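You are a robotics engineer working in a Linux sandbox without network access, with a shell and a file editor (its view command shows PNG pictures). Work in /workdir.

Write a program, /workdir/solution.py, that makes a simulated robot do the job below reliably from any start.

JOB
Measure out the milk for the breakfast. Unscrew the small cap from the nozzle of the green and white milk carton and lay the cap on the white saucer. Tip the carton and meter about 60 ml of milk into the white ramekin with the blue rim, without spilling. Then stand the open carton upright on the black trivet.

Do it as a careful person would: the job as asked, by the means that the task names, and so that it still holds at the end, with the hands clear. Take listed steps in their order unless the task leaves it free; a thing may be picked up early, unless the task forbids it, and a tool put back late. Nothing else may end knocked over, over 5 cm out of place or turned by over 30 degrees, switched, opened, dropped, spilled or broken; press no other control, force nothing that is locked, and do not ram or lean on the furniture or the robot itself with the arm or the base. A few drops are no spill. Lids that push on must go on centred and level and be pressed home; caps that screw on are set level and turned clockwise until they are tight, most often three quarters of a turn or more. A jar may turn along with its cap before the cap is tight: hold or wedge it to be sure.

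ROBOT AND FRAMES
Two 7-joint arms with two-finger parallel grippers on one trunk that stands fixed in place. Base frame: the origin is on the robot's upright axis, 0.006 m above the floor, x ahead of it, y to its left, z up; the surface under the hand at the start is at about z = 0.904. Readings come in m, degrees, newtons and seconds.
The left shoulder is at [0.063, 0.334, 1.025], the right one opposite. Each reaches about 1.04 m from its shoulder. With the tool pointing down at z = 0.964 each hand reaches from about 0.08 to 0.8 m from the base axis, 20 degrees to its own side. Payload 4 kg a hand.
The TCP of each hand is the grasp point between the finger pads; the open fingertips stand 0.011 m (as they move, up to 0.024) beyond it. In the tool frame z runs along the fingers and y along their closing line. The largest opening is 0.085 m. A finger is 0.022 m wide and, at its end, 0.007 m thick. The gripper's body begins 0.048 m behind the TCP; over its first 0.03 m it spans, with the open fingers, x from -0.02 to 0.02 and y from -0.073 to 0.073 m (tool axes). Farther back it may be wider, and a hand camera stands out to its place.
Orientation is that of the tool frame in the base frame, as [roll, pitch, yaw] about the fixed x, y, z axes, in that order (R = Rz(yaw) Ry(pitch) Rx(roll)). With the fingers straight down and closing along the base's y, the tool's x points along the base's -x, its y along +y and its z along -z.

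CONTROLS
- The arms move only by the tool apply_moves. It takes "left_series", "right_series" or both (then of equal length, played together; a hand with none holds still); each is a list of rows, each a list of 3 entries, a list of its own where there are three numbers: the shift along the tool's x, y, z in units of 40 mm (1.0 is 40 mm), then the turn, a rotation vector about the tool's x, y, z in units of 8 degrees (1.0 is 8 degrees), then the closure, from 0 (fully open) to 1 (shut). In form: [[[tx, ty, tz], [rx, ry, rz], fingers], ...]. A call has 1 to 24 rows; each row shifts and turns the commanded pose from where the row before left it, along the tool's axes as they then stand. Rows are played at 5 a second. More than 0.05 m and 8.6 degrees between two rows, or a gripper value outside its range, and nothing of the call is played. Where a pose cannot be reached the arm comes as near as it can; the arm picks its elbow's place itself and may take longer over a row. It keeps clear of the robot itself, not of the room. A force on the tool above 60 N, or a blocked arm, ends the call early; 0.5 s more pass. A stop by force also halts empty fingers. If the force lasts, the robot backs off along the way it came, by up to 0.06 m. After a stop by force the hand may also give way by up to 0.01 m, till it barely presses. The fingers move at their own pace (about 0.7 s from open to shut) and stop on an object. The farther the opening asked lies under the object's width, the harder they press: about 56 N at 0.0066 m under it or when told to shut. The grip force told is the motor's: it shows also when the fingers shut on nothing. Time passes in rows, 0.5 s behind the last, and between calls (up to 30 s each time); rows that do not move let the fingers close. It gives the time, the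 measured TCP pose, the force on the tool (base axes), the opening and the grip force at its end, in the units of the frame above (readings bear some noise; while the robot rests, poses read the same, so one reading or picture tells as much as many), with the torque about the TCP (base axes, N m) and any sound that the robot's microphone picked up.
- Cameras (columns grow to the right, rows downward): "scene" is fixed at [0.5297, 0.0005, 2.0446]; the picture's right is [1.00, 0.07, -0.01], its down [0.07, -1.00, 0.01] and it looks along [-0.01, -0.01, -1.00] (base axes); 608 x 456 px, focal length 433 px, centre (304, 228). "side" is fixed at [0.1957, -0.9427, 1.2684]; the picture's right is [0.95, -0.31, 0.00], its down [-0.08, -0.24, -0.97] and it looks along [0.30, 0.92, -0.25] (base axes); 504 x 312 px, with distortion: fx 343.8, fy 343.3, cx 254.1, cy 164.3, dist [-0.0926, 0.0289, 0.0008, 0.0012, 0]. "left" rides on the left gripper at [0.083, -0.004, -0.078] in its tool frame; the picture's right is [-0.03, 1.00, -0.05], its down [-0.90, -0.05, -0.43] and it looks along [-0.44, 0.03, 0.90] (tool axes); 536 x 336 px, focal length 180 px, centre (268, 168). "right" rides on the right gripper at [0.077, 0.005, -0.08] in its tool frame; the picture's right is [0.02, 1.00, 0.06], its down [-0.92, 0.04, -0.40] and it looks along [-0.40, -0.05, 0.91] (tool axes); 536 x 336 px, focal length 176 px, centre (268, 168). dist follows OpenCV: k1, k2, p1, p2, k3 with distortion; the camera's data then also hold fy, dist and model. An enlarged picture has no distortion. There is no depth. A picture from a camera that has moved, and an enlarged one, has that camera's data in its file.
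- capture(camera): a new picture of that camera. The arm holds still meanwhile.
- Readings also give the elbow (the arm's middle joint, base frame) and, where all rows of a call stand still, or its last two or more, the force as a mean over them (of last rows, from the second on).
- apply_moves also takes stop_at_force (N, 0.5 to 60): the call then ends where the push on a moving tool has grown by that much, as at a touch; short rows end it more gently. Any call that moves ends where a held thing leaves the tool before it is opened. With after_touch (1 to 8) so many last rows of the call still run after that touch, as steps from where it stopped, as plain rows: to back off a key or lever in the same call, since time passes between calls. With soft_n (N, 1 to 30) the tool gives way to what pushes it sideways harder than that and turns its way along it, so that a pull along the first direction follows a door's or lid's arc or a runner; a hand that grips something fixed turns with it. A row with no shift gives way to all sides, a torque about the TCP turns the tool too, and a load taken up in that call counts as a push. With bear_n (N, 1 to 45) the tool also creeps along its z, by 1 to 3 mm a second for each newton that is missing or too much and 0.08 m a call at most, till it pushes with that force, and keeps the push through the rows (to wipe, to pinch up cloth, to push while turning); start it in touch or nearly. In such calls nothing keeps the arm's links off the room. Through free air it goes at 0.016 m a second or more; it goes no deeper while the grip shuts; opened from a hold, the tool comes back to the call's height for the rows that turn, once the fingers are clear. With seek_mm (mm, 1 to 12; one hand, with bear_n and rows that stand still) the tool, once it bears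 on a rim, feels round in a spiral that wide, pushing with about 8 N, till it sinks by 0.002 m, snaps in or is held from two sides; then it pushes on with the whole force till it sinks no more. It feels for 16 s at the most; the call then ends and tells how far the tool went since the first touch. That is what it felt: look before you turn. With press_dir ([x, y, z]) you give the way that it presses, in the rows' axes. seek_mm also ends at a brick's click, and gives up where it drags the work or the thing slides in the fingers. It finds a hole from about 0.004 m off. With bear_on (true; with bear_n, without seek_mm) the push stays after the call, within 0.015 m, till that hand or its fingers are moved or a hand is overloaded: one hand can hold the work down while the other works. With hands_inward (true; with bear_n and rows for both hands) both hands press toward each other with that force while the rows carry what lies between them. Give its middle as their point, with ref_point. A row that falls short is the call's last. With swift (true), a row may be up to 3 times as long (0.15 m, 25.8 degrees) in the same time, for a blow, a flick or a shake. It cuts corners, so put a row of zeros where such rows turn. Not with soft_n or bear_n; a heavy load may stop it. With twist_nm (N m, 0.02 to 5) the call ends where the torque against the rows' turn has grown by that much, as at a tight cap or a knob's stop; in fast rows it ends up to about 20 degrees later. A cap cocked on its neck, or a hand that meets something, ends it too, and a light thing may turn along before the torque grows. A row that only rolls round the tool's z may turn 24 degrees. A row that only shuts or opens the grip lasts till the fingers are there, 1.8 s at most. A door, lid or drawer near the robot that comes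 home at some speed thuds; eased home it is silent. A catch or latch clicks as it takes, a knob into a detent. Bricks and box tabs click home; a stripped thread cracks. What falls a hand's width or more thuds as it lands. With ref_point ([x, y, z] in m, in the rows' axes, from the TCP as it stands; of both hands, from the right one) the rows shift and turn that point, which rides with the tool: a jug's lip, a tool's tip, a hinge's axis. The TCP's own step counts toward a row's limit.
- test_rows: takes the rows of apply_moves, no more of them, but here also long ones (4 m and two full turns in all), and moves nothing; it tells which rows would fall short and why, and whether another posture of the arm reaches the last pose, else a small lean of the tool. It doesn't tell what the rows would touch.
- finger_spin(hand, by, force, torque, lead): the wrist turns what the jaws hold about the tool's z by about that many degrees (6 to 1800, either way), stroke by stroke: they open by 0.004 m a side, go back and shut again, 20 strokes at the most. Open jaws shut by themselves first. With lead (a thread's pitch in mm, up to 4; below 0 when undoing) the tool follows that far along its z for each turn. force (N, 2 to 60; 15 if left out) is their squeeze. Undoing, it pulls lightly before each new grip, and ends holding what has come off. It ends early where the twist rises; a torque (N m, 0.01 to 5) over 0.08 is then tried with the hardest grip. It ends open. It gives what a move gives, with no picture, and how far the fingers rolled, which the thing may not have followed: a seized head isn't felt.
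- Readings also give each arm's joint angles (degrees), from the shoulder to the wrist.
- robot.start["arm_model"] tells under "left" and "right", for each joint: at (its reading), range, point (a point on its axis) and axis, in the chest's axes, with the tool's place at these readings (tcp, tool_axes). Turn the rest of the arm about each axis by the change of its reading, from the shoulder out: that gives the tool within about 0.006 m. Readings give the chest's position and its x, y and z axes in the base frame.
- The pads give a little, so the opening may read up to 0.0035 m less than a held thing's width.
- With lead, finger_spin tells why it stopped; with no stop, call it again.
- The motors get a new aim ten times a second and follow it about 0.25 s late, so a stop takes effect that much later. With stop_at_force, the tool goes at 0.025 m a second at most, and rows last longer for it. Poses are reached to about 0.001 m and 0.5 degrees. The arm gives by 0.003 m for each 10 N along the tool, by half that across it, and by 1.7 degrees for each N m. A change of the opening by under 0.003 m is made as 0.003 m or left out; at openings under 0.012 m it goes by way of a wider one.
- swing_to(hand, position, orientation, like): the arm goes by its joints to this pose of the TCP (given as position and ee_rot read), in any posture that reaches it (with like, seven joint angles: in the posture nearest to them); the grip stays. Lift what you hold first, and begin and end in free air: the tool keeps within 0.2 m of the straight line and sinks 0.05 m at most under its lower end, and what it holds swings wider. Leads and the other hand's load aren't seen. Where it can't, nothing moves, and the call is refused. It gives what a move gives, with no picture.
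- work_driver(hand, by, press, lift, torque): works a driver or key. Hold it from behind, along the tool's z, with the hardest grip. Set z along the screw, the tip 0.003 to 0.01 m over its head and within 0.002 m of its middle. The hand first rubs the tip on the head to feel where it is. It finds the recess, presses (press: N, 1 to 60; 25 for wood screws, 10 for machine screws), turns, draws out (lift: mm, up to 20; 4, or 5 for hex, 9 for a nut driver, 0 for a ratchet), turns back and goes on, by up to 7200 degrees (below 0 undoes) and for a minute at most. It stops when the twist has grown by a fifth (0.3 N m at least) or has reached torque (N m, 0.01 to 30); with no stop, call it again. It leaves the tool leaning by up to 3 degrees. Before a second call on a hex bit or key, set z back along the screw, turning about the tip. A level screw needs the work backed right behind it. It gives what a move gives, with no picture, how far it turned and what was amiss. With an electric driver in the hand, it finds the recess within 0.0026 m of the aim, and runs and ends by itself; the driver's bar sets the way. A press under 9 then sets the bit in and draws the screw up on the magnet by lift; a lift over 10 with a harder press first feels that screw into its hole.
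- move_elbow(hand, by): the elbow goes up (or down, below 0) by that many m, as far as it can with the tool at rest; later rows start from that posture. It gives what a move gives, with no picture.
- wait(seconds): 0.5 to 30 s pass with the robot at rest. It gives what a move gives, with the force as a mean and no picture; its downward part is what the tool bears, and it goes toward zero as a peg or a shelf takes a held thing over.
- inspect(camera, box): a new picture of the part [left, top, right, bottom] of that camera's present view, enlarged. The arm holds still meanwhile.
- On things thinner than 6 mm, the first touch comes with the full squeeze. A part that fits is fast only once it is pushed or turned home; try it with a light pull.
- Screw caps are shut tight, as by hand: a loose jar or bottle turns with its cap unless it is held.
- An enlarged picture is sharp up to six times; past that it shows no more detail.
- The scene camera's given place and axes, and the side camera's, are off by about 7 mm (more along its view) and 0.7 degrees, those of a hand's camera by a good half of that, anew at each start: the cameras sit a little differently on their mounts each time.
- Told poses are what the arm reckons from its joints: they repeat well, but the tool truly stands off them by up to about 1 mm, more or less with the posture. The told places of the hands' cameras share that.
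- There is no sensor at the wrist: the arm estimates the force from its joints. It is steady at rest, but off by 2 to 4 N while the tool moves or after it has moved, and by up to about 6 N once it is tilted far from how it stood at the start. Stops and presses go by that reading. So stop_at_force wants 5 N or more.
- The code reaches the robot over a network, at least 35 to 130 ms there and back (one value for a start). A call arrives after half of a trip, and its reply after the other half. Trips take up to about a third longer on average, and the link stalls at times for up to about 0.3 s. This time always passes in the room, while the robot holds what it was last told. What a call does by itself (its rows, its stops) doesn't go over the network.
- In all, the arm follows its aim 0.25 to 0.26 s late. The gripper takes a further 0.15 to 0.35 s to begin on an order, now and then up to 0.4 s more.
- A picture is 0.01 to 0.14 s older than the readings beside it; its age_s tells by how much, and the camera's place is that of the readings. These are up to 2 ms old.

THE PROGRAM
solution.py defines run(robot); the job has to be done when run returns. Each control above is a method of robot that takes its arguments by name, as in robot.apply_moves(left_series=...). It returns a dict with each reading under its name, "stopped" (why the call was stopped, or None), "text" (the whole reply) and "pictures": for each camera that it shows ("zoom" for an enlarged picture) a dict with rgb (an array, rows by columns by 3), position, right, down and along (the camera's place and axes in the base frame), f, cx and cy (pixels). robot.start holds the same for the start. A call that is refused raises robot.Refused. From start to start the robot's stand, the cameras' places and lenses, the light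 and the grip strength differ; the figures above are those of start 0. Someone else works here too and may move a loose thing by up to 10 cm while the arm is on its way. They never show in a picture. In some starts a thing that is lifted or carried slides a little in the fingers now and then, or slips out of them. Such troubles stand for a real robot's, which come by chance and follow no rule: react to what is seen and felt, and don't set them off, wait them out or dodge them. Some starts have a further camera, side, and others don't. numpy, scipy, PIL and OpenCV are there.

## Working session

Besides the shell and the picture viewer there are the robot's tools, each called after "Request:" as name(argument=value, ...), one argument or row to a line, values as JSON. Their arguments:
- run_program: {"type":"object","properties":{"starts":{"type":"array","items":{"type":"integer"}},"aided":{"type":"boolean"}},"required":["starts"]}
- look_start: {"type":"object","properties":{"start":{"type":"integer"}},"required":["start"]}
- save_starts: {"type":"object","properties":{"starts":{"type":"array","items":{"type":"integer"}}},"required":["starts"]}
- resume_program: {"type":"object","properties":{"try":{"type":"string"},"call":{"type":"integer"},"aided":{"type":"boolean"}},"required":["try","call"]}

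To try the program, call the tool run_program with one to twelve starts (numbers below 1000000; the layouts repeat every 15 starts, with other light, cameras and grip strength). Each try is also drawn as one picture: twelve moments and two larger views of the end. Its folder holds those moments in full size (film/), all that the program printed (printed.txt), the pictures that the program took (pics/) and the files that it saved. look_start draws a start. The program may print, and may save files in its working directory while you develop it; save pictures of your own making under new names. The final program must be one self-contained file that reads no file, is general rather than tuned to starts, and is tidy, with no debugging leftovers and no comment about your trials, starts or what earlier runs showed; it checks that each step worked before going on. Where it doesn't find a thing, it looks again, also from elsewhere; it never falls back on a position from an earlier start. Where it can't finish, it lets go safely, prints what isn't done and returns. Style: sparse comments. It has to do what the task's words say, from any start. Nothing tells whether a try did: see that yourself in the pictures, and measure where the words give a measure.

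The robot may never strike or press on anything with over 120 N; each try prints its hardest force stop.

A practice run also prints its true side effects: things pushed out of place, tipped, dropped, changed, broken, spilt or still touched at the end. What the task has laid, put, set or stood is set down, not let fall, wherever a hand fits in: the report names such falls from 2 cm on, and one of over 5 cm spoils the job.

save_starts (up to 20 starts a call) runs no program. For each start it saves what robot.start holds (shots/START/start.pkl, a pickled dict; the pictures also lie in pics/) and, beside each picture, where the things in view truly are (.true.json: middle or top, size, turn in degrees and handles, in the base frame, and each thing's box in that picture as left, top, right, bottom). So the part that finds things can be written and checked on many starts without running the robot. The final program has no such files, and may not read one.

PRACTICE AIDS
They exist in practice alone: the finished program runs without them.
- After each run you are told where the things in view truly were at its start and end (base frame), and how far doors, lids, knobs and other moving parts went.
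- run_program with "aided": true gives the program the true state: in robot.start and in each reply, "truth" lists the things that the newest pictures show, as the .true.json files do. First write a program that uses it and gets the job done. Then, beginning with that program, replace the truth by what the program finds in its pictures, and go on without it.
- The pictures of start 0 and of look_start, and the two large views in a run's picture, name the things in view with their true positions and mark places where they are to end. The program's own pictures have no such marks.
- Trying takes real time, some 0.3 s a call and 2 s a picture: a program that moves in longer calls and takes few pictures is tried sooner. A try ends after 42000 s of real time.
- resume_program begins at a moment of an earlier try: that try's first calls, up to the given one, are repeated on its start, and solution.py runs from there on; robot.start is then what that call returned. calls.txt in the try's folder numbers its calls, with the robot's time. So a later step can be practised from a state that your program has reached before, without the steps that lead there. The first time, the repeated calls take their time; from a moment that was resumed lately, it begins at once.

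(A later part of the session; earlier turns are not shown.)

```bash
cd /workdir && cat src/a_core.py src/b_things.py
```

```text
"""Opens the milk carton, meters 60 ml into the ramekin and stands the carton on the trivet.

The left hand holds the carton from the side, camera up, and watches its own pour.
The right hand unscrews the cap from above and lays it on the saucer.
"""
import contextlib
import itertools
import warnings

import cv2
import numpy as np
from scipy.ndimage import correlate, grey_opening
from scipy.optimize import least_squares
from scipy.spatial.transform import Rotation

UP = np.array([0.0, 0.0, 1.0])
HANDS = ("left", "right")
JAWS_OPEN = 0.085


class Trouble(Exception):
    """A step cannot be finished."""


# ---------------------------------------------------------------- geometry

def turn(axis, degrees):
    return Rotation.from_rotvec(np.asarray(axis, float) * np.radians(degrees)).as_matrix()


def heading(degrees):
    return turn(UP, degrees)[:, 0]


def bearing(vector):
    return float(np.degrees(np.arctan2(vector[1], vector[0])))


def wrap(degrees, period=360):
    return (degrees + period / 2) % period - period / 2


def apart(a, b):
    return float(np.hypot(a[0] - b[0], a[1] - b[1]))


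def at_height(point, z):
    return np.array([point[0], point[1], z])


def pointing_down(yaw):
    """Tool axes with the camera on the side opposite to the heading."""
    return turn(UP, yaw) @ np.diag([-1.0, 1.0, -1.0])


def pointing_level(yaw):
    """Tool axes with the fingers along the heading and the camera on top."""
    return turn(UP, yaw) @ np.array([[0.0, 0, 1], [0, -1, 0], [1, 0, 0]])


def arc(radius, z=0.0, middle=0.0, span=360.0, count=48):
    angles = np.radians(middle + span * ((np.arange(count) + 0.5) / count - 0.5))
    return np.c_[radius * np.cos(angles), radius * np.sin(angles), np.full(count, z)]


def lattice(xs, ys, zs):
    return np.stack(np.meshgrid(xs, ys, zs, indexing="ij"), -1).reshape(-1, 3).astype(float)


def steps(reach, step):
    count = int(round(reach / step))
    return np.arange(-count, count + 1) * step


def limb(a, b, radius):
    """Points whose hull is about a capsule."""
    ball = np.delete(lattice(*[(-1, 0, 1)] * 3), 13, axis=0)
    ball *= radius / np.linalg.norm(ball, axis=1, keepdims=True)
    return np.vstack([a + ball, b + ball])


# ---------------------------------------------------------------- pictures

def blur(image, sigma):
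    return cv2.GaussianBlur(image, (0, 0), sigma)


class View:
    """A picture, its camera, and the hulls of what stands in front of the work."""

    def __init__(self, camera, picture, errors, hulls=()):
        self.camera, self.errors, self.hulls = camera, errors, hulls
        self.rgb = np.asarray(picture["rgb"], np.float32)[..., :3]
        self.f, self.centre = picture["f"], np.array([picture["cx"], picture["cy"]]) - 0.5
        self.told_place = np.asarray(picture["position"], float)
        self.told_axes = Rotation.from_matrix(
            np.column_stack([picture[key] for key in ("right", "down", "along")])).as_matrix()
        self.layers = {}

    def pose(self, error=None):
        error = self.errors[self.camera] if error is None else error
        return (self.told_place + self.told_axes @ error[:3],
                self.told_axes @ Rotation.from_rotvec(error[3:]).as_matrix())

    @property
    def place(self):
        return self.pose()[0]

    def carry(self, origin, rotation, target):
        """Moves camera and hulls rigidly, so that the origin comes to lie at the target."""
        self.told_place = target + rotation @ (self.told_place - origin)
        self.told_axes = rotation @ self.told_axes
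        self.hulls = [target + (hull - origin) @ rotation.T for hull in self.hulls]
        return self

    def local(self, points):
        place, axes = self.pose()
        return (points - place) @ axes

    def project(self, points):
        local = self.local(points)
        return self.centre + self.f * local[..., :2] / np.maximum(local[..., 2:], 1e-3)

    def on_plane(self, pixels, z, error=None):
        place, axes = self.pose(error)
        rays = np.c_[(np.atleast_2d(pixels) - self.centre) / self.f, np.ones(len(np.atleast_2d(pixels)))] @ axes.T
        return place + rays * ((z - place[2]) / np.minimum(rays[:, 2:], -1e-3))

    def layer(self, name):
        """A measure per pixel; NaN where the robot is in the way."""
        if name not in self.layers:
            red, green, blue = cv2.split(blur(self.rgb, 0.7) + 12)
            if name == "green":
                image = np.clip(((green - np.maximum(red, blue)) / green - 0.08) / 0.17, 0, 1)
            elif name == "tint":  # any green at all, also under glare
                tint = np.log(green / np.sqrt(red * blue))
                image = np.clip((tint - np.median(tint[tint < 0.2]) - 0.04) / 0.18, 0, 1)
            elif name == "blue":
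                image = np.log(blue / red)
            else:
                image = np.log(red + green + blue)
            hidden = cv2.morphologyEx((self.rgb.max(2) < 3).astype(np.uint8), cv2.MORPH_OPEN, np.ones((21, 21)))
            for hull in self.hulls:
                ahead = hull[self.local(hull)[:, 2] > 0.005]
                if len(ahead) > 2:
                    outline = np.clip(self.project(ahead), -2e4, 2e4).astype(np.int32)
                    cv2.fillConvexPoly(hidden, cv2.convexHull(outline), 1)
            self.layers[name] = np.where(hidden, np.nan, image).astype(np.float32)
        return self.layers[name]

    def sample(self, name, points):
        pixels = np.clip(self.project(points), -9, 9999).astype(np.float32).reshape(-1, 2)
        padded = np.pad(pixels, ((0, -len(pixels) % 1024), (0, 0))).reshape(-1, 1024, 2)
        values = cv2.remap(self.layer(name), padded, None, cv2.INTER_LINEAR, borderValue=np.nan)
        return values.ravel()[:len(pixels)].reshape(points.shape[:-1])

    def edge(self, name, curve, width, full):
        """From -1 to 1: how much higher the layer is left of the curve than right of it."""
        rays = curve - self.place
        right = np.cross(rays, np.gradient(curve, axis=-2))
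        pixel = np.linalg.norm(rays, axis=-1, keepdims=True) / self.f
        right *= np.maximum(width, pixel) / np.linalg.norm(right, axis=-1, keepdims=True)
        return np.tanh((self.sample(name, curve - right) - self.sample(name, curve + right)) / full)


def plan_grid(z, step, x=(0.24, 1.0), y=(-0.75, 0.6)):
    xs, ys = np.arange(*x, step), np.arange(*y, step)
    return lattice(xs, ys, [z]).reshape(len(xs), len(ys), 3)


def grain(view, grid, coarse):
    """The view from straight above without its broad shading, and where that is valid."""
    light = view.sample("light", grid)
    rays = view.place - grid
    valid = np.isfinite(light) & (rays[..., 2] > 0.42 * np.linalg.norm(rays, axis=-1))
    light = np.where(valid, light, 0).astype(np.float32)
    weight = valid.astype(np.float32)
    fine = blur(light, 0.8) / (blur(weight, 0.8) + 1e-6)
    return (fine - blur(light, coarse) / (blur(weight, coarse) + 1e-6)) * weight, valid


def matching_patches(first, second, reach, size=28):
    """Grid cells of the first plan and the cells where the second shows the same grain."""
    (a, a_valid), (b, b_valid) = first, second
    found = []
    for i in range(reach, a.shape[0] - size - reach, size):
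        for j in range(reach, a.shape[1] - size - reach, size):
            patch = np.s_[i:i + size, j:j + size]
            if not (a_valid[patch].all() and b_valid[patch].all()):
                continue
            around = b[i - reach:i + size + reach, j - reach:j + size + reach]
            fit = cv2.matchTemplate(around, a[patch], cv2.TM_CCOEFF_NORMED)
            u, v = np.unravel_index(fit.argmax(), fit.shape)
            if fit[u, v] < 0.72 or min(u, v) == 0 or max(u, v) == 2 * reach:
                continue
            near = fit[u - 1:u + 2, v - 1:v + 2]
            slope = np.array([near[2, 1] - near[0, 1], near[1, 2] - near[1, 0]]) / 2
            skew = (near[0, 0] + near[2, 2] - near[0, 2] - near[2, 0]) / 4
            bend = np.array([[near[:, 1] @ (1, -2, 1), skew], [skew, near[1] @ (1, -2, 1)]])
            if np.linalg.eigvalsh(bend).max() < -0.04:
                cell = np.array([i, j]) + size / 2
                found.append([cell, cell + (u - reach, v - reach) - np.linalg.solve(bend, slope)])
    return np.reshape(found, (-1, 2, 2))


def calibrate(views, errors, counter):
    """Finds the counter's height and each camera's mounting error from the grain that the views share."""
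    mount, posture = np.array([4, 4, 6, 8, 8, 8]) / 1000, np.array([0.5, 0.5, 0.5, 1.2, 1.2, 1.2]) / 1000
    spreads = {"scene": 2 * mount, "left": mount, "right": mount}
    spreads.update({view: posture for view in views if view.camera in HANDS})
    spread = np.concatenate([[0.02], *spreads.values()])
    x, first_counter = np.zeros(len(spread)), counter

    def unpack(x):
        return first_counter + x[0] * spread[0], dict(zip(spreads, (x * spread)[1:].reshape(-1, 6)))

    def gaps(x):
        z, guess = unpack(x)
        ends = [[view.on_plane(pixels, z, guess[view.camera] + guess.get(view, 0)) for view, pixels in tie]
                for tie in ties]
        return np.vstack([a - b for a, b in ends])[:, :2]

    for step, reach in ((0.002, 22), (0.0015, 5)):
        grid = plan_grid(counter, step)
        plans = {view: grain(view, grid, 6) for view in views}
        ties, tally = [], dict.fromkeys(errors, 0)
        for a, b in itertools.combinations(views, 2):
            cells = matching_patches(plans[a], plans[b], reach)
            if len(cells) >= 5 and not a.camera == b.camera == "scene":
                points = grid[0, 0] + np.pad(cells * step, ((0, 0), (0, 0), (0, 1)))
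                ties.append(((a, a.project(points[:, 0])), (b, b.project(points[:, 1]))))
                tally[a.camera] += len(cells)
                tally[b.camera] += len(cells)
        if min(tally.values()) < 30:
            return None
        for tolerance in np.geomspace(step * reach, 0.0004, 5):
            weights = 1 / np.hypot(1, np.linalg.norm(gaps(x), axis=1, keepdims=True) / tolerance) / 0.0005
            x = least_squares(lambda y: np.r_[(gaps(y) * weights).ravel(), y], x, ftol=1e-3).x
        counter, guess = unpack(x)
        errors.update({camera: guess[camera] for camera in errors})
        log("calibrate", len(gaps(x)), np.median(abs(gaps(x)) * 1000).round(2), counter, x.round(1))  #DEV
    return counter


# ---------------------------------------------------------------- the things and how to see them

def rings(view, states, radius, z=0.0, span=360.0, facing=0.0, count=48):
    """One arc for each state, centred on the camera's side (facing 0) or the far side (180)."""
    toward = view.place - states[:, :3]
    angles = np.arctan2(toward[:, 1:2], toward[:, :1]) + np.radians(
        facing + span * ((np.arange(count) + 0.5) / count - 0.5))
    radius = np.reshape(radius, (-1, 1))
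    return states[:, None, :3] + np.stack(
        [radius * np.cos(angles), radius * np.sin(angles), np.full(angles.shape, z)], -1)


def evenness(ring):
    return np.exp(-((ring - np.roll(ring, 1, axis=-1)) / 0.06) ** 2)


def disc_mean(image, radius):
    disc = cv2.getStructuringElement(cv2.MORPH_ELLIPSE, (2 * radius + 1,) * 2).astype(np.float32)
    return cv2.filter2D(np.nan_to_num(image).astype(np.float32), -1, disc / disc.sum())


class Thing:
    """A state is x, y, z of the thing's top centre, and its radius or yaw."""
    name = ""
    height = reach = fourth = 0.0
    slack = (0.012, 0.012, 0.0, 0.0)
    enough = 0.5

    def evidence(self, view, states, width):
        """For each state, values near 1 where the outline is as expected; NaN where unseen."""
        raise NotImplementedError

    def likelihood(self, view, grid):
        states = np.c_[grid.reshape(-1, 3), np.full(grid[..., 0].size, self.fourth)].astype(np.float32)
        parts = [np.nan_to_num(self.evidence(view, part, 0.004)).mean(1) for part in np.array_split(states, 20)]
        return np.concatenate(parts).reshape(grid.shape[:2])

    def first_guesses(self, point):
        return np.array([[*point, self.fourth]])

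    def score(self, views, states, width):
        return sum(np.nan_to_num(self.evidence(view, states, width)).mean(1) for view in views)

    def refine(self, views, state, slack=None):
        slack = np.array(self.slack if slack is None else slack, float)
        moves = np.array(list(itertools.product(*[np.linspace(-s, s, 5 if i < 2 else 3) if s else [0]
                                                  for i, s in enumerate(slack)])))
        moves = moves[np.argsort(np.abs(moves[:, :3]).sum(1), kind="stable")]
        for shrink in 0.6 ** np.arange(8):
            states = state + moves * shrink
            state = states[self.score(views, states, max(0.0005, 0.4 * slack[0] * shrink)).argmax()]
        return state

    def quality(self, views, state):
        """The mean evidence, and the share of the outline in sight, summed over the views."""
        values = np.array([self.evidence(view, state[None], 0.0018)[0] for view in views])
        seen = np.isfinite(values)
        return np.nansum(values) / max(seen.sum(), 1), seen.mean(1).sum()

    def candidates(self, views, counter, count=4):
        grid = plan_grid(counter + self.height, 0.005, x=(0.3, 0.95))
        chart = sum(self.likelihood(view, grid) for view in views)
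        states = []
        for _ in range(count):
            point = grid[np.unravel_index(chart.argmax(), chart.shape)]
            chart[np.linalg.norm(grid - point, axis=-1) < 0.05] = -np.inf
            guesses = self.first_guesses(point)
            states.append(self.refine(views, guesses[self.score(views, guesses, 0.004).argmax()]))
        return sorted(states, key=lambda state: -self.score(views, state[None], 0.0012)[0])


class Carton(Thing):
    """The state is the centre of the nozzle's white flange and the yaw of the long side."""
    name = "carton"
    height, reach, enough = 0.1773, 0.065, 0.45
    slack = (0.008, 0.008, 0.0008, 6.0)
    half, swivel = np.array([0.045, 0.0284]), UP
    roof, ear, lip, cap_top = -0.0008, 0.0292, 0.0107, 0.0137
    flange, nozzle = 0.016, 0.0103

    def likelihood(self, view, grid):
        green = view.sample("green", grid)
        return 1.5 * disc_mean(green, 7) - disc_mean(green, 14)

    def first_guesses(self, point):
        return np.array([[*(point + shift), yaw] for yaw in range(-90, 90, 10)
                         for shift in lattice(steps(0.018, 0.006), steps(0.018, 0.006), [0])])

    def evidence(self, view, states, width):
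        length, breadth = self.half
        axes = Rotation.from_rotvec(np.radians(states[:, 3:]) * self.swivel).as_matrix()

        def line(a, b, count):
            points = np.linspace(a, b, count + 2)[1:-1] + UP * self.roof
            return view.edge("tint", states[:, None, :3] + points @ axes.transpose(0, 2, 1), width, 0.6)

        parts = []
        for s in (1, -1):
            first, last, tip = (s * length, -s * breadth, 0), (s * length, s * breadth, 0), (s * length, 0, -self.ear)
            ear_in_sight = ((view.place - states[:, :3]) * axes[:, :, 0]).sum(1, keepdims=True) * s > length
            parts.append(np.where(ear_in_sight, np.hstack([line(first, tip, 5), line(tip, last, 5)]),
                                  line(first, last, 10)))
            parts.append(line(last, (-s * length, s * breadth, 0), 18))
        flange = rings(view, states, self.flange, span=200, count=20)
        flange[..., 2] -= ((flange - states[:, None, :3]) * axes[:, None, :, 2]).sum(-1)
        return np.hstack([*parts, view.edge("tint", flange, min(width, 0.002), -0.6)])

    def corners(self):
        return lattice((-1, 1), (-1, 1), (-self.height, self.roof)) * (*self.half, 1)


class HeldCarton(Carton):
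    """In the frame of the level hand: the middle of the carton's near top edge, and its pitch between the pads."""
    slack, swivel, enough = (0.002, 0.002, 0.0015, 2.5), np.array([0.0, 1.0, 0.0]), 0.45
    sight = lattice((-0.03, 0.06), (-0.036, 0.036), (0.0, 0.085))

    def at_flange(self, states):
        along = Rotation.from_rotvec(np.radians(states[:, 3:]) * self.swivel).apply((self.half[0], 0, 0))
        return np.c_[states[:, :3] + along, states[:, 3]]

    def evidence(self, view, states, width):
        up = Rotation.from_rotvec(np.radians(states[:, 3:]) * self.swivel).apply(UP)
        roof_in_sight = ((view.place - states[:, :3]) * up).sum(1, keepdims=True) > 0.006
        return super().evidence(view, self.at_flange(states), width) * roof_in_sight

    def fit(self, view):
        places, fits = lattice(np.arange(-0.054, 0, 0.003), [0], np.arange(-0.005, 0.078, 0.002)), []
        for pitch in steps(16, 8):
            guesses = np.c_[places, np.full(len(places), pitch)]
            fits.append(self.refine([view], guesses[self.score([view], guesses, 0.0015).argmax()]))
        return self.refine([view], fits[self.score([view], np.array(fits), 0.0015).argmax()])


class Flange(Carton):
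    """The white ring under the cap alone, which fixes the cap's axis."""
    slack = (0.003, 0.003, 0.0, 0.0)

    def evidence(self, view, states, width):
        return view.edge("green", rings(view, states, self.flange, span=220), width, -0.6)


class Cap(Thing):
    """The cap once it is off: a green spot with nothing green around it."""
    name = "cap"
    height, reach, enough = 0.009, 0.05, 0.55

    def likelihood(self, view, grid):
        green = view.sample("green", grid)
        return disc_mean(green, 2) - 2 * disc_mean(green, 6)

    def evidence(self, view, states, width):
        def green(radius):
            return view.sample("green", rings(view, states, radius, count=16))

        return np.hstack([green(0.004) - green(0.03), green(0.008) - green(0.021), green(0.012) - green(0.016)])


class Ramekin(Thing):
    name = "ramekin"
    height, reach, fourth, enough = 0.0625, 0.06, 0.0422, 0.5
    slack = (0.006, 0.006, 0.0, 0.0)
    wall, band, depth = 0.0035, 0.0068, 0.0512
    film = 4.2  # ml that cover the floor

    def evidence(self, view, states, width):
        radius, narrow = states[:, 3], min(width, 0.002)
        toward = view.place - states[:, :3]
        from_the_side = np.hypot(toward[:, :1], toward[:, 1:2]) > 0.4 * toward[:, 2:]
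        band = [view.edge("blue", rings(view, states, radius, z, span=140, count=28), narrow, full)
                for z, full in ((-0.0006, -0.15), (-self.band, 0.15))]
        return np.hstack([
            view.edge("light", rings(view, states, radius, span=190, facing=180, count=24), narrow, 0.35),
            view.edge("light", rings(view, states, radius - self.wall, count=24), narrow, -0.2),
            np.where(from_the_side, np.hstack(band), np.nan)])


class Saucer(Thing):
    name = "saucer"
    height, reach, fourth, enough = 0.019, 0.09, 0.0745, 0.65
    slack = (0.008, 0.008, 0.0, 0.0015)

    def evidence(self, view, states, width):
        rim = view.edge("light", rings(view, states, states[:, 3]), width + 0.001, 0.4)
        return rim * evenness(view.sample("light", rings(view, states, 0.6 * states[:, 3])))


class Trivet(Thing):
    name = "trivet"
    height, reach, fourth, enough = 0.017, 0.11, 0.085, 0.45
    slack = (0.004, 0.004, 0.0, 0.002)

    def likelihood(self, view, grid):
        """How far the brightness slopes agree in their direction, as they do across bars."""
        fine = cv2.resize(grid, None, fx=2, fy=2)
        light, valid = grain(view, fine, 4)
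        du, dv = np.gradient(blur(light, 0.8))
        doubled = (du + 1j * dv) ** 2 / (du ** 2 + dv ** 2 + 0.012 ** 2) * valid
        inner, outer = (disc_mean(doubled.real, r) + 1j * disc_mean(doubled.imag, r) for r in (30, 60))
        return np.abs(inner - outer)[::2, ::2]

    def first_guesses(self, point):
        return np.array([[*(point + shift), radius] for radius in np.arange(0.073, 0.101, 0.003)
                         for shift in lattice(steps(0.027, 0.003), steps(0.027, 0.003), [0])])

    def evidence(self, view, states, width):
        """The outer hoop is even all round, unlike the speckled counter and the bars."""
        bars, hoop, beside = (view.sample("light", rings(view, states, states[:, 3] + gap, count=60))
                              for gap in (-0.02, 0, 0.014))
        plain = np.fmax(*(np.nanmean(evenness(ring), 1, keepdims=True) for ring in (bars, beside)))
        return evenness(hoop) + 0.3 * np.tanh((beside - hoop) / 0.2) - 0.2 - 2 * np.fmax(plain - 0.55, 0)


CARTON, HELD, FLANGE, CAP = Carton(), HeldCarton(), Flange(), Cap()
RAMEKIN, SAUCER, TRIVET = Ramekin(), Saucer(), Trivet()
```

```bash
cd /workdir && cat src/c_milk.py src/z_dev.py src/z_weigh.py; cat dev/x_faults.py; cat dev/x_crush.py; cat dev/t29.py; cat dev/mk.sh dev/sub.py
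```

```text
# ---------------------------------------------------------------- the milk

DROOP = 15
ROW_TIME = 0.2
FIRST_DROPS, PUDDLE = 2.5, 9.0  # ml, too little to show a level


def tipped(tilt, toward=90.0):
    """The carton's axes when tipped toward a bearing, nearly over its broad side, the hand's end raised."""
    return turn(np.cross(UP, heading(toward)), tilt) @ turn(UP, toward - 90 + DROOP)


class Outflow:
    """The nozzle as a round weir: the flow goes with the square of the milk's head over its lip.

    Contents are in ml, heads in mm. Every content that the carton may have had is followed through the pour.
    """
    capacity = 880.0
    rate = 0.28  # ml a second at a head of 1 mm

    def __init__(self):
        shares = (np.arange(24) + 0.5) / 24
        cells = lattice(2 * shares - 1, 2 * shares - 1, -shares) * (*CARTON.half, CARTON.height)
        bore = np.vstack([arc(CARTON.nozzle - 0.001, z) for z in (0, CARTON.lip)])
        self.tilts, self.contents = np.arange(30.0, 140.0), np.arange(0, 0.88 * self.capacity, 5)
        self.heads = 1000 * np.array([np.quantile(cells @ up, self.contents / self.capacity) - (bore @ up).min()
                                      for up in (tipped(tilt)[2] for tilt in self.tilts)])
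        self.remainders = self.contents

    def head(self, content, tilt):
        row, share = int(tilt - self.tilts[0]), tilt % 1
        return np.interp(content, self.contents, (1 - share) * self.heads[row] + share * self.heads[row + 1])

    def tilt_for(self, content, head):
        heads = [np.interp(content, self.contents, row) for row in self.heads]
        return float(np.interp(head, np.maximum.accumulate(heads), self.tilts))

    def drained(self, content, tilts):
        """What is left after a row's time at each of the tilts."""
        for tilt in tilts:
            flow = self.rate * np.clip(self.head(content, tilt), 0, 15) ** 2
            content = np.maximum(content - ROW_TIME * flow, 0)
        return content

    def note(self, tilts):
        self.remainders = self.drained(self.remainders, tilts)

    def remainder(self, poured):
        """The most that can be left when so much has come out."""
        return float(np.interp(max(poured, 0.2), self.contents - self.remainders, self.remainders))

    def sip(self, content, start, amount, head=5.0):
        """The tilts, row by row, that pour about the amount and then stop the flow."""
        plans, tilts = [], list(np.linspace(start, self.tilt_for(content, head), 5)[1:])
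        for row in range(17):
            plans.append([*tilts, *np.linspace(tilts[-1], self.tilt_for(content, -3), 5)[1:]])
            tilts.append(self.tilt_for(content - (row + 2) * ROW_TIME * self.rate * head ** 2, head))
        return min(plans, key=lambda plan: abs(content - self.drained(content, plan) - amount))


class Wall:
    """The ramekin's far inner wall and the floor before it, unrolled: rows go down, columns go round."""

    def __init__(self, view, ramekin, facing):
        radius = ramekin[3] - RAMEKIN.wall
        self.area = np.pi * radius ** 2
        self.depths = np.arange(0.012, RAMEKIN.depth + 0.02, 0.00025)
        points = ramekin[:3] + arc(radius, 0, facing, 130, 260) - self.depths[:, None, None] * UP
        rays = view.place - points
        at_rim = points + rays * (self.depths[:, None, None] / rays[..., 2:])
        in_sight = np.linalg.norm(at_rim - ramekin[:3], axis=-1) < radius - 0.002
        self.light, self.blue = (np.where(in_sight, view.sample(name, points), np.nan) for name in ("light", "blue"))

    def splashes(self, earlier):
        """The share of it that shows drops which were not there before."""
        valid = np.isfinite(self.light + earlier.light)
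        change, weight = np.where(valid, self.light - earlier.light, 0).astype(np.float32), valid.astype(np.float32)
        fine, broad = (blur(change, sigma) / (blur(weight, sigma) + 1e-6) for sigma in (2, 10))
        return np.mean((fine - broad)[valid] > 0.08)

    def milk(self):
        """The ml under the clearest level line that has lighter and creamier below it."""
        def rise(image, rows):
            kernel = np.r_[-np.ones(rows), 0, np.ones(rows)][:, None] / rows
            return correlate(image, kernel, mode="nearest")

        without_glints = grey_opening(np.nan_to_num(self.light, nan=9), (12, 1))
        step = rise(without_glints, 4) - rise(self.blue, 8)
        levels, columns = np.flatnonzero(self.depths < RAMEKIN.depth + 0.004), np.arange(step.shape[1])
        profiles = []
        for slant in steps(4, 1):
            rows = levels[:, None] + np.round(np.linspace(-slant, slant, len(columns))).astype(int)
            lines = step[np.maximum(rows, 0), columns]
            profiles.append(np.where(np.isfinite(lines).mean(1) > 0.3, np.nanmedian(lines, 1), 0))
        clarity = np.max(profiles, 0)
        level = clarity.argmax()
        above = np.maximum(level - np.arange(6, 18), 0)  # the meniscus shows a second line under its true edge
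        if clarity[above].max() > max(0.45 * clarity[level], 0.06):
            level = above[clarity[above].argmax()]
        depth = self.depths[level]
        self.debug = "line %.1f clarity %.2f above %.2f" % (depth * 1000, clarity[level], clarity[:max(level - 6, 1)].max())  #DEV
        milk = RAMEKIN.film + self.area * (RAMEKIN.depth - depth) * 1e6
        return milk if milk > PUDDLE else 0.0


import time as _time, pickle as _pickle, sys as _sys
np.set_printoptions(suppress=True, precision=4, linewidth=220)
_D = dict(truth={}, views=[], t0=_time.time(), f=open("log.txt", "w"), n=0)
def log(*a): print(*a, file=_D["f"], flush=True)
_N = {"carton": "shelf stable milk carton", "ramekin": "blue-rimmed ramekin", "cap": "lid"}
def off(thing, state):
    t = _D["truth"].get(_N.get(thing.name, thing.name))
    return "" if not t else "off %s" % np.round((state[:2] - t["centre"][:2]) * 1000, 1)
def held_truth(job):
    t = _D["truth"].get(_N["carton"])
    if not t: return ""
    p, R = job.hand_frame(); return "true %s tilt %s" % (R.T @ (t["centre"] - p) + (0, 0, 0.0833), t["tilt"])
class _Spy:
    def __init__(s, robot): s._r = robot; s.start = robot.start; s.Refused = robot.Refused; s._note(robot.start)
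    def _note(s, r):
        for t in r.get("truth", []):
            o = _D["truth"].get(t["name"])
            if o and t["name"] not in ("eggshell",) and apart(o["centre"], t["centre"]) > 0.004: log("   TRUTH moved", t["name"], o["centre"], o.get("yaw"), "->", t["centre"], t.get("yaw"), t.get("tilt"))
            _D["truth"][t["name"]] = t
    def __getattr__(s, name):
        def call(**kw):
            t = _time.time(); _D["n"] += 1
            try: r = getattr(s._r, name)(**kw)
            except s.Refused as e: log("REFUSED", name, e); raise
            s._note(r)
            if name == "test_rows": log("test", r["text"][:200])
            if "time" in r:
                h = kw.get("hand") or ("right" if "right_series" in kw else "left")
                f = _sys._getframe(1)
                while f.f_back and isinstance(f.f_locals.get("self"), Rig): f = f.f_back
                extra = [l for l in r["text"].split("\n") if not l.startswith(("left", "right", "chest", "time"))]
                log("#%d %s %s t%.1f (%.0fs)" % (_D["n"], f.f_code.co_name, h[0], r["time"], _time.time() - t), np.array(r[h + "_position"]), "F", r[h + "_contact_force"], "w", r[h + "_gripper_width"], r[h + "_grasp_force"], np.round(r[h + "_joint angles"]).astype(int), *extra)
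            return r
        return call
_look = Rig.look
def _logged_look(self, camera, points=None, hulls=()):
    v = _look(self, camera, points, hulls)
    if v is not None:
        f = _sys._getframe(1); names = []; info = {}
        while f:
            names.append(f.f_code.co_name); me = f.f_locals.get("self")
            if "thing" in f.f_locals: info.setdefault("thing", f.f_locals["thing"].name); info.setdefault("state", f.f_locals.get("state"))
            if isinstance(me, Job): info.update(counter=me.counter, states={k.name: s for k, s in me.states.items()}, hold=me.hold, milk=me.milk)
            f = f.f_back
        _D["views"].append(dict(info, camera=camera, zoom=points is not None, hulls=v.hulls, errors=dict(self.errors), stack=names[:6], truth=dict(_D["truth"]), now={k: x for k, x in self.now.items() if k not in ("pictures", "truth", "text", "arm_model")}))
    return v
Rig.look = _logged_look
_run = run
def run(robot):
    try: _run(_Spy(robot))
    finally:
        _pickle.dump(_D["views"], open("views.pkl", "wb")); print("real %.0f s, %d pictures" % (_time.time() - _D["t0"], len(_D["views"])))
def afterwards(job):
    job.look(("scene",), job.states[RAMEKIN][:3] + arc(0.12))
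    if "weigh" in globals() and _D["truth"] and job.states[RAMEKIN][1] < 0.13:
        rig = job.rig
        rig.move("left", job.above((0.52, 0.0), 0.33), pointing_level(-20)); rig.move("left", job.above((0.5, 0.6), 0.38), pointing_level(25))
        weigh(job)


def weigh(job):
    rig = job.rig; T = _D["truth"]
    job.look(ALL_CAMERAS)
    r = T["blue-rimmed ramekin"]; z0 = r["foot_top_z"][0]; c = np.array(r["centre"])
    az = bearing(c - rig.shoulder["right"]); yaw = az - 180
    grip = at_height(c + 0.0403 * heading(az - 90), z0 + 0.058)
    rig.jaws("right", 0.025)
    rig.hover(at_height(rig.pose("right")[0], z0 + 0.29))
    rig.hover(at_height(grip, z0 + 0.27), yaw)
    axes = rig.overhead(at_height(grip, z0 + 0.27), yaw)
    rig.move("right", grip + 0.05 * UP, axes); rig.move("right", grip, axes, stride=0.01)
    rig.jaws("right", 0.0); rig.jaws("right", 0.0)
    rig.move("right", at_height(grip, z0 + 0.285), axes, stride=0.02)
    s = T["kitchen scale"]; sc = np.array(s["centre"]); log("scale", s)
    sc = sc + 0.02 * heading(s["yaw"] + 180)
    R = turn(UP, bearing(sc - rig.shoulder["right"]) - az); goal = sc + R @ (grip - c)
    rig.move("right", at_height((0.7, -0.35), z0 + 0.285), turn(UP, -az) @ axes, stride=0.025)
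    rig.move("right", at_height(goal, z0 + 0.285), R @ axes, stride=0.025)
    rig.move("right", at_height(goal, z0 + 0.09), R @ axes, stride=0.025)
    rig.move("right", at_height(goal, z0 + 0.072), R @ axes, stride=0.002, stop_at_force=6)
    rig.jaws("right", 0.025); rig.move("right", at_height(goal, z0 + 0.2), R @ axes)
    rig.hover(at_height(sc, z0 + 0.22), s["yaw"] - 180); rig.act("wait", seconds=1.5)
    rig.look("right")


_LAY = {0: (0.583, -0.146), 1: (0.509, -0.207), 2: (0.528, -0.227), 3: (0.535, -0.157), 4: (0.557, -0.172), 5: (0.569, -0.214), 6: (0.535, -0.166), 8: (0.551, -0.199), 9: (0.579, -0.14)}
_plain_run = run
def run(robot):
    c = [t for t in robot.start["truth"] if t["name"] == "shelf stable milk carton"][0]["centre"]
    k = [k for k, p in _LAY.items() if apart(p, c) < 0.003]; k = k[0] if k else None
    log("FAULT layout", k); once = set()
    def first(key):
        if key in once: return False
        once.add(key); log("FAULT", key); return True
    if k == 0:
        def present_cap(self):
            (flange, axes), shoulder = self.carton_pose(), self.rig.shoulder["right"]
            if first("present"): self.carry(shoulder + 0.48 * heading(bearing(flange - shoulder)), bearing(axes[:, 0]), self.check_hold)
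        Job.present_cap = present_cap
    if k in (1, 2, 8, 9):
        lay = Job.lay_cap
        def lay_cap(self):
            if first("drop"):
                if k != 2:
                    self.raise_right(); s = self.states[SAUCER]; p = s[:3] + {1: (0.09, -0.06, 0), 8: (-0.02, -0.12, 0), 9: (0.03, 0.06, 0)}[k]
                    self.rig.hover(self.above(p, 0.24), self.yaw_for(s))
                    if k != 9: self.rig.hover(self.above(p, 0.08))
                self.rig.jaws("right", 0.042); self.rig.jaws("right", 0.021)
            return lay(self)
        Job.lay_cap = lay_cap
    if k == 3:
        stayed = Job.stayed
        def st(self, thing, within, cameras=ALL_CAMERAS):
            if first(thing.name): self.states[thing] = self.states[thing] + (0.05, -0.06, 0, 0)
            return stayed(self, thing, within, cameras)
        Job.stayed = st
        watch = Job.watch_ramekin; n = [0]
        def wr(self, toward):
            n[0] += 1
            if n[0] == 4 and first("moved under the nozzle"): self.states[RAMEKIN] = self.states[RAMEKIN] + (0.03, 0.0, 0, 0)
            return watch(self, toward)
        Job.watch_ramekin = wr
    if k == 4:
        search, confirm = Job.search, Job.confirm; cnt = {}
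        def se(self, thing):
            key = (thing.name, self.hold is None); cnt[key] = cnt.get(key, 0) + 1
            if key in (("saucer", True), ("trivet", False), ("saucer", False)) and cnt[key] <= (4 if key[1] else 2): log("FAULT search", key); self.look(("right",)); return False
            return search(self, thing)
        def co(self, thing, state, cameras):
            if thing in (TRIVET, SAUCER) and self.hold is not None and first("lose " + thing.name): return False
            return confirm(self, thing, state, cameras)
        Job.search, Job.confirm = se, co
    if k == 5:
        def lay_cap(self): raise Trouble("test")
        Job.lay_cap = lay_cap
    if k == 6:
        def find_flow(self, toward): raise Trouble("test")
        Job.find_flow = find_flow
    _plain_run(robot)

def run(robot):
    warnings.simplefilter("ignore")
    job = Job(robot); rig = job.rig; job.survey(); job.near_carton(); out = []; rng = np.random.default_rng(); c = 0.0603
    def close(openings, move):
        t = rig.now["time"]; rig.closure["left"] = 1 - openings[-1] / JAWS_OPEN
        rig.act("apply_moves", left_series=[[[0, 0, move / 0.04], [0, 0, 0], float(1 - o / JAWS_OPEN)] for o in openings])
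        return [rig.opening("left"), rig.squeeze("left"), bool(rig.now["stopped"]), rig.now["time"] - t]
    for k in range(120):
        t = _D["truth"][_N["carton"]]; x, y, z, a = rng.uniform(0.016, 0.021), rng.uniform(-.0015, .0015), rng.uniform(0.055, 0.063), rng.uniform(-1, 1)
        flange = np.r_[t["centre"][:2], t["foot_top_z"][0] + 0.1773]
        rig.move("left", flange - turn(UP, t["yaw"] + a) @ (x, y, z), pointing_level(t["yaw"] + a), stride=0.02)
        depth, mode = rng.uniform(0.0012, 0.0038), k % 4; final = c - depth
        rig.jaws("left", final + 0.0063)
        if mode < 2: rig.jaws("left", final + 0.0031)
        res = close(*[([final] * 3, 0), ([final], 0.0008), (np.linspace(final + 0.0063, final, 17)[1:], 0.0001), (np.linspace(final + 0.0063, final, 9)[1:], 0)][mode])
        res += close([final] * 3, 0)
        out.append([x, y, z, a, mode, c, depth, *res])
        if res[5] < 0.8: c -= 0.001
        elif res[4] + res[5] / 9000 < c - 0.0008: c = res[4] + res[5] / 9000
        rig.jaws("left", c + 0.01)
        if c < 0.045: break
    np.save("res.npy", np.array(out, float))
import numpy as np,glob,sys
for f in sorted(glob.glob('/workdir/runs/%03d_*/res.npy'%int(sys.argv[1]))):
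    R=np.load(f); ch=np.flatnonzero(np.diff(R[:,5])); print(f.split('/')[3],len(R),'c:',*['%d:%.1f'%(k,R[k+1,5]*1000) for k in ch])
    for m in np.unique(R[:,4]):
        r=R[(R[:,4]==m)&((R[:,12]>0.8)|(R[:,8]>0.8)|(R[:,9]+R[:,13]>0))]; r=r[np.argsort(r[:,6])]
        print('  m%d dur %.1f-%.1f:'%(m,np.median(r[:,10]),r[:,10].max()),*['%s%.0f%s'%('(%.1f)'%(x[6]*1000) if x[9]+x[13]>0 or abs(x[8]-x[12])>3 else '',x[12],('!' if x[9]+x[13]>0 else '')+('<%.0f'%x[8] if abs(x[8]-x[12])>3 else '')) for x in r])
#!/bin/bash
# dev/mk.sh extra.py : dev build with an extra file before the logging
cd /workdir; cat src/[a-y]_*.py "$@" src/z_*.py > solution.py; python3 -m py_compile solution.py
def sub(f,a,b):
    f='/workdir/src/'+f; s=open(f).read(); assert s.count(a)==1,(f,a,s.count(a)); open(f,'w').write(s.replace(a,b))
```

```bash
cd /workdir && python3 dev/t29.py 20 | cut -c1-330; ls runs | tail -40
```

```text
020_start20 67 c: 1:59.3 2:58.3 3:56.6 10:55.6 11:52.7 17:51.7 18:50.7 24:48.8 31:47.8 38:46.8 63:45.9
  m0 dur 1.2-2.1: 6 2 8 6 1 17 (2.2)2!<62 8 14 18 20 12 12 22 20 25 19
  m1 dur 1.2-1.8: 2 2 6 10 7 6 16 7 (2.3)0!<44 (2.4)10<3 9 21 19 20 (3.5)18<32 19
  m2 dur 4.3-4.9: 1 (2.0)5!<1 8 (2.3)0! (2.5)0!<69 14 (2.6)2!<68 (2.8)2! 21 17 20 20 21 11
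  m3 dur 2.6-2.9: 9 3 8 2 6 (2.0)2!<60 5 12 18 (3.5)2! 15 19 26 22 17
020_start21 22 c: 5:59.5 9:58.5 10:57.5 11:56.5 12:55.5 13:54.5 14:53.5 15:50.2 16:49.2 18:48.2 19:47.2 20:45.3
  m0 dur 1.2-2.0: 15 (2.5)0! 2 13 20 (3.5)0!
  m1 dur 1.3-1.9: 4 (2.4)1!<31 (3.1)2!<58 (3.6)12<7 (3.8)0!<43
  m2 dur 3.8-3.8: 8 18
  m3 dur 2.3-2.6: 14 19 2
020_start35 120 c: 4:59.5 10:58.3 28:57.3 37:56.3 103:55.3 104:54.3
  m0 dur 1.4-2.5: 2 1 (1.6)2! 6 10 (2.3)28<5 10 13 29 10 (2.9)10!<44 17 18 12 13 23 38 24 21 25 16 19 30 28 16 18 24 27 19
  m1 dur 1.4-1.9: 6 9 2 (1.8)2!<60 (1.9)2!<66 36 4 9 7 (2.2)77<67 10 30 13 25 12 25 18 20 19 17 15 19 18 29 28 29 29 19 18
  m2 dur 4.2-6.0: 5 3 13 6 6 8 15 (1.8)1!<13 5 (2.1)14! (2.1)8! (2.1)2!<69 76 (2.3)7!<2 25 20 13 13 (2.6)3!<70 10 20 12 (2.8)38!<6 12 40 18 6 19 24
  m3 dur 2.4-4.6: 2 3 3 4 (1.5)51<32 6 (1.7)17<32 7 13 13 20 29 (2.6)1!<68 (2.6)7!<33 25 17 (2.7)13<27 17 46 18 16 20 14 14 19 18 18 24 29
020_start36 25 c: 2:59.3 3:58.3 4:56.1 9:55.1 10:54.1 11:51.1 14:50.1 15:49.1 16:48.1 17:46.7
  m0 dur 1.2-2.3: 2 13 10 2 1 18
  m1 dur 1.3-1.5: 13 8 3 (2.8)0!<48 (2.8)1!<28 (3.7)15<26
  m2 dur 3.7-4.3: 5 19 19
  m3 dur 2.7-3.5: 4 (2.3)2!<48 (2.6)11<4 2
020_start4 120 c: 28:59.3
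  m0 dur 1.5-2.6: 2 7 (1.4)1!<22 (1.5)3!<21 6 (1.7)4!<0 7 6 8 6 8 7 9 9 9 7 6 9 8 12 12 11 11 11 12 11 12 12 (3.5)13!<8 10
  m1 dur 1.3-1.8: 6 6 6 5 7 8 10 9 6 7 8 11 10 6 10 11 7 12 12 12 12 12 12 12 12 12 10 13 13 10
  m2 dur 4.0-5.9: 3 6 6 6 3 6 7 8 8 6 6 8 9 10 6 10 6 11 7 11 11 11 10 11 14 9 11 9 11 11
  m3 dur 2.4-3.1: 6 6 6 6 6 (1.6)1! 6 6 9 8 8 9 4 10 6 10 9 10 9 11 11 8 11 8 11 11 11 12 13 14
014_start28
014_start29
015_start12
015_start25
015_start4
016_start25
016_start4
016_start6
017_start25
017_start30
017_start31
017_start32
017_start33
017_start34
017_start35
017_start36
017_start38
017_start39
018_start15
018_start16
018_start17
018_start18
018_start19
018_start20
018_start21
018_start23
018_start24
018_start43
018_start44
019_start17
019_start21
019_start30
019_start35
019_start36
019_start4
020_start20
020_start21
020_start35
020_start36
020_start4
```

```bash
cd /workdir && grep -n -A14 "FAULT drop" runs/018_start17*/log.txt | cut -c1-330 | head -40; grep -n "finger_spin\|unscrew r" runs/018_start17*/log.txt | cut -c1-380 | head -30
```

```text
48:FAULT drop
49-#57 lay_cap r t77.5 (4s) [ 0.5277 -0.2272  1.1381] F [0.6, 0.6, 0.4] w 0.042 0.0 [-20  39 -77  58  40 106 170]
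50-#58 lay_cap r t79.1 (3s) [ 0.5277 -0.2272  1.1381] F [0.4, 0.6, 0.4] w 0.0213 0.0 [-20  39 -77  58  40 106 170]
51-#59 raise_right r t80.1 (2s) [ 0.5277 -0.2278  1.1596] F [0.1, 2.4, -0.6] w 0.0213 0.0 [-18  39 -76  54  40 110 171]
52-confirm saucer scene [ 0.736  -0.1581  0.9293  0.074 ] q 0.94 seen 1.00 off [ 0.  -0.1]
53-confirm saucer right [ 0.7215 -0.1521  0.9293  0.0764] q 0.99 seen 0.02 off [-14.5   5.9]
54-#62 lay_cap r t83.5 (6s) [ 0.6334 -0.1915  1.155 ] F [-0.5, 0.9, -1.5] w 0.0213 0.1 [ -6  41 -61  42  41  99 117]
55-#63 lay_cap r t86.7 (5s) [ 0.7369 -0.1581  1.1503] F [-0.1, 1.3, -2.3] w 0.0213 0.1 [  3  46 -48  29  40  89  65]
56-#64 remove_cap r t88.3 (3s) [ 0.7371 -0.1583  1.1514] F [-0.4, 0.9, -1.6] w 0.042 0.0 [  3  47 -48  29  40  89  65]
57-hold [ 0.0194 -0.0007  0.0585 -0.1944] q 0.71 true [ 0.0186 -0.0003  0.0594] tilt 0
58-   capped 0.85
59-#66 unscrew r t92.7 (8s) [ 0.6271 -0.194   1.1483] F [1.1, 1.1, -1.1] w 0.042 0.2 [ -2  35 -40  46  25  94 -20]
60-#67 unscrew r t96.4 (7s) [ 0.5288 -0.228   1.1467] F [-0.9, 1.2, 1.1] w 0.042 0.1 [ -2  26 -27  57  11  99 -90]
61-hold [ 0.0195 -0.0006  0.0587 -0.1944] q 0.70 true [ 0.0186 -0.0001  0.0594] tilt 0
62-   capped 0.86
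40:#50 unscrew r t58.7 (5s) [ 0.5292 -0.227   1.1467] F [0.4, -1.2, 0.7] w 0.0423 0.1 [  2  25 -18  57   7  99 -88]
44:#53 unscrew r t60.1 (2s) [ 0.5279 -0.2281  1.1312] F [-0.7, 1.5, 0.1] w 0.0423 0.1 [  1  24 -20  61   8  96 -88]
45:#54 unscrew r t61.9 (3s) [ 0.5285 -0.227   1.1161] F [-0.4, 1.6, -0.9] w 0.0423 0.1 [  1  25 -20  64   8  93 -89]
46:#55 unscrew r t74.0 (26s) [ 0.528  -0.2272  1.1243] F [0.2, 1.6, 0.2] w 0.0273 74.2 [-20  40 -77  61  40 104 169] fingers rolled: -280.0 strokes: 2 stopped: it has come off its thread and is still held
47:#56 unscrew r t75.5 (3s) [ 0.5278 -0.2272  1.1381] F [0.6, 0.6, 0.4] w 0.0273 38.8 [-20  39 -77  58  40 106 170]
59:#66 unscrew r t92.7 (8s) [ 0.6271 -0.194   1.1483] F [1.1, 1.1, -1.1] w 0.042 0.2 [ -2  35 -40  46  25  94 -20]
60:#67 unscrew r t96.4 (7s) [ 0.5288 -0.228   1.1467] F [-0.9, 1.2, 1.1] w 0.042 0.1 [ -2  26 -27  57  11  99 -90]
64:#70 unscrew r t97.9 (2s) [ 0.5281 -0.2271  1.1307] F [-0.8, 1.6, 0.9] w 0.042 0.1 [ -2  26 -26  61  11  96 -90]
65:#71 unscrew r t99.7 (3s) [ 0.5286 -0.2275  1.1156] F [-0.6, 0.9, -0.1] w 0.042 0.0 [ -2  25 -26  64  11  93 -91]
66:#72 unscrew r t114.0 (28s) [ 0.5288 -0.2266  1.1165] F [-0.6, 0.8, 0.2] w 0.0409 0.1 [ -5  26 -31  64  13  93 -61] fingers rolled: -20.0 strokes: 2 stopped: the twist at the wrist rose to the torque asked for
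67:#73 unscrew r t115.1 (2s) [ 0.5288 -0.2267  1.1166] F [-0.6, 0.7, 0.2] w 0.0409 0.0 [ -5  26 -31  64  13  93 -61]
72:#77 unscrew r t120.3 (5s) [ 0.5285 -0.2275  1.1474] F [-0.4, 1.0, 0.2] w 0.0409 0.0 [  0  26 -23  57  10  99 -90]
76:#80 unscrew r t121.8 (2s) [ 0.5287 -0.2268  1.1306] F [-0.4, 1.7, -0.9] w 0.0409 0.1 [ -1  25 -23  61   9  95 -90]
77:#81 unscrew r t123.6 (3s) [ 0.5287 -0.2271  1.1158] F [-1.8, 2.1, -0.3] w 0.0409 0.0 [ -2  25 -25  63  10  93 -90]
78:#82 unscrew r t137.5 (31s) [ 0.5286 -0.2257  1.1159] F [0.4, 0.3, -0.8] w 0.0409 0.0 [ -4  26 -30  63  12  94 -62] fingers rolled: -20.0 strokes: 2 stopped: the twist at the wrist rose to the torque asked for
79:#83 unscrew r t138.7 (2s) [ 0.5286 -0.2257  1.116 ] F [0.4, 0.4, -0.9] w 0.0409 0.1 [ -4  26 -30  63  12  94 -62]
84:#87 unscrew r t143.8 (5s) [ 0.528  -0.2273  1.1465] F [-0.7, 1.0, -1.1] w 0.0409 0.0 [  1  25 -22  57  10  99 -89]
88:#90 unscrew r t145.3 (2s) [ 0.5281 -0.2264  1.1314] F [-1.0, 0.2, 0.3] w 0.0409 0.1 [  0  25 -22  61   9  96 -89]
89:#91 unscrew r t147.1 (4s) [ 0.5291 -0.2264  1.1154] F [-1.4, 1.6, 0.3] w 0.0409 0.0 [  0  25 -22  64   9  93 -89]
90:#92 unscrew r t161.3 (32s) [ 0.5289 -0.2256  1.1156] F [0.0, -0.1, 0.3] w 0.0409 0.1 [ -2  25 -26  64  11  93 -61] fingers rolled: -19.0 strokes: 2 stopped: the twist at the wrist rose to the torque asked for
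91:#93 unscrew r t162.5 (3s) [ 0.5289 -0.2256  1.1157] F [0.1, 0.0, 0.2] w 0.0409 0.1 [ -2  25 -26  64  11  93 -61]
96:#97 unscrew r t167.6 (5s) [ 0.5287 -0.2273  1.1464] F [-0.9, 2.4, 0.0] w 0.0409 0.1 [  2  25 -19  57   8  99 -88]
100:#100 unscrew r t169.1 (2s) [ 0.5286 -0.2271  1.1305] F [-1.4, 2.7, -0.5] w 0.0409 0.0 [  2  24 -18  61   8  95 -88]
101:#101 unscrew r t170.9 (3s) [ 0.5281 -0.2272  1.1163] F [0.0, 0.2, -1.0] w 0.0409 0.2 [  2  24 -18  64   7  93 -88]
102:#102 unscrew r t185.1 (33s) [ 0.5284 -0.2262  1.117 ] F [0.0, 0.9, 0.9] w 0.0409 0.0 [ -1  25 -23  64   9  93 -60] fingers rolled: -20.0 strokes: 2 stopped: the twist at the wrist rose to the torque asked for
103:#103 unscrew r t186.3 (2s) [ 0.5284 -0.2262  1.117 ] F [0.2, 0.9, 0.8] w 0.0409 0.0 [ -1  25 -23  64   9  93 -60]
108:#107 unscrew r t191.4 (5s) [ 0.5288 -0.2267  1.1463] F [0.3, 0.7, -1.3] w 0.0409 0.0 [  4  25 -16  57   7  99 -87]
112:#110 unscrew r t192.9 (2s) [ 0.5284 -0.2266  1.1323] F [-0.9, 3.0, -0.2] w 0.0409 0.1 [  3  24 -16  61   6  95 -87]
113:#111 unscrew r t194.7 (3s) [ 0.5282 -0.2278  1.1147] F [0.6, 1.5, 0.4] w 0.0409 0.1 [  3  24 -16  64   6  92 -87]
114:#112 unscrew r t208.2 (31s) [ 0.5293 -0.226   1.1143] F [-0.5, 0.6, -1.4] w 0.0403 0.0 [  1  24 -18  64   7  92 -70] fingers rolled: -14.0 strokes: 2 stopped: the twist at the wrist rose to the torque asked for
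```

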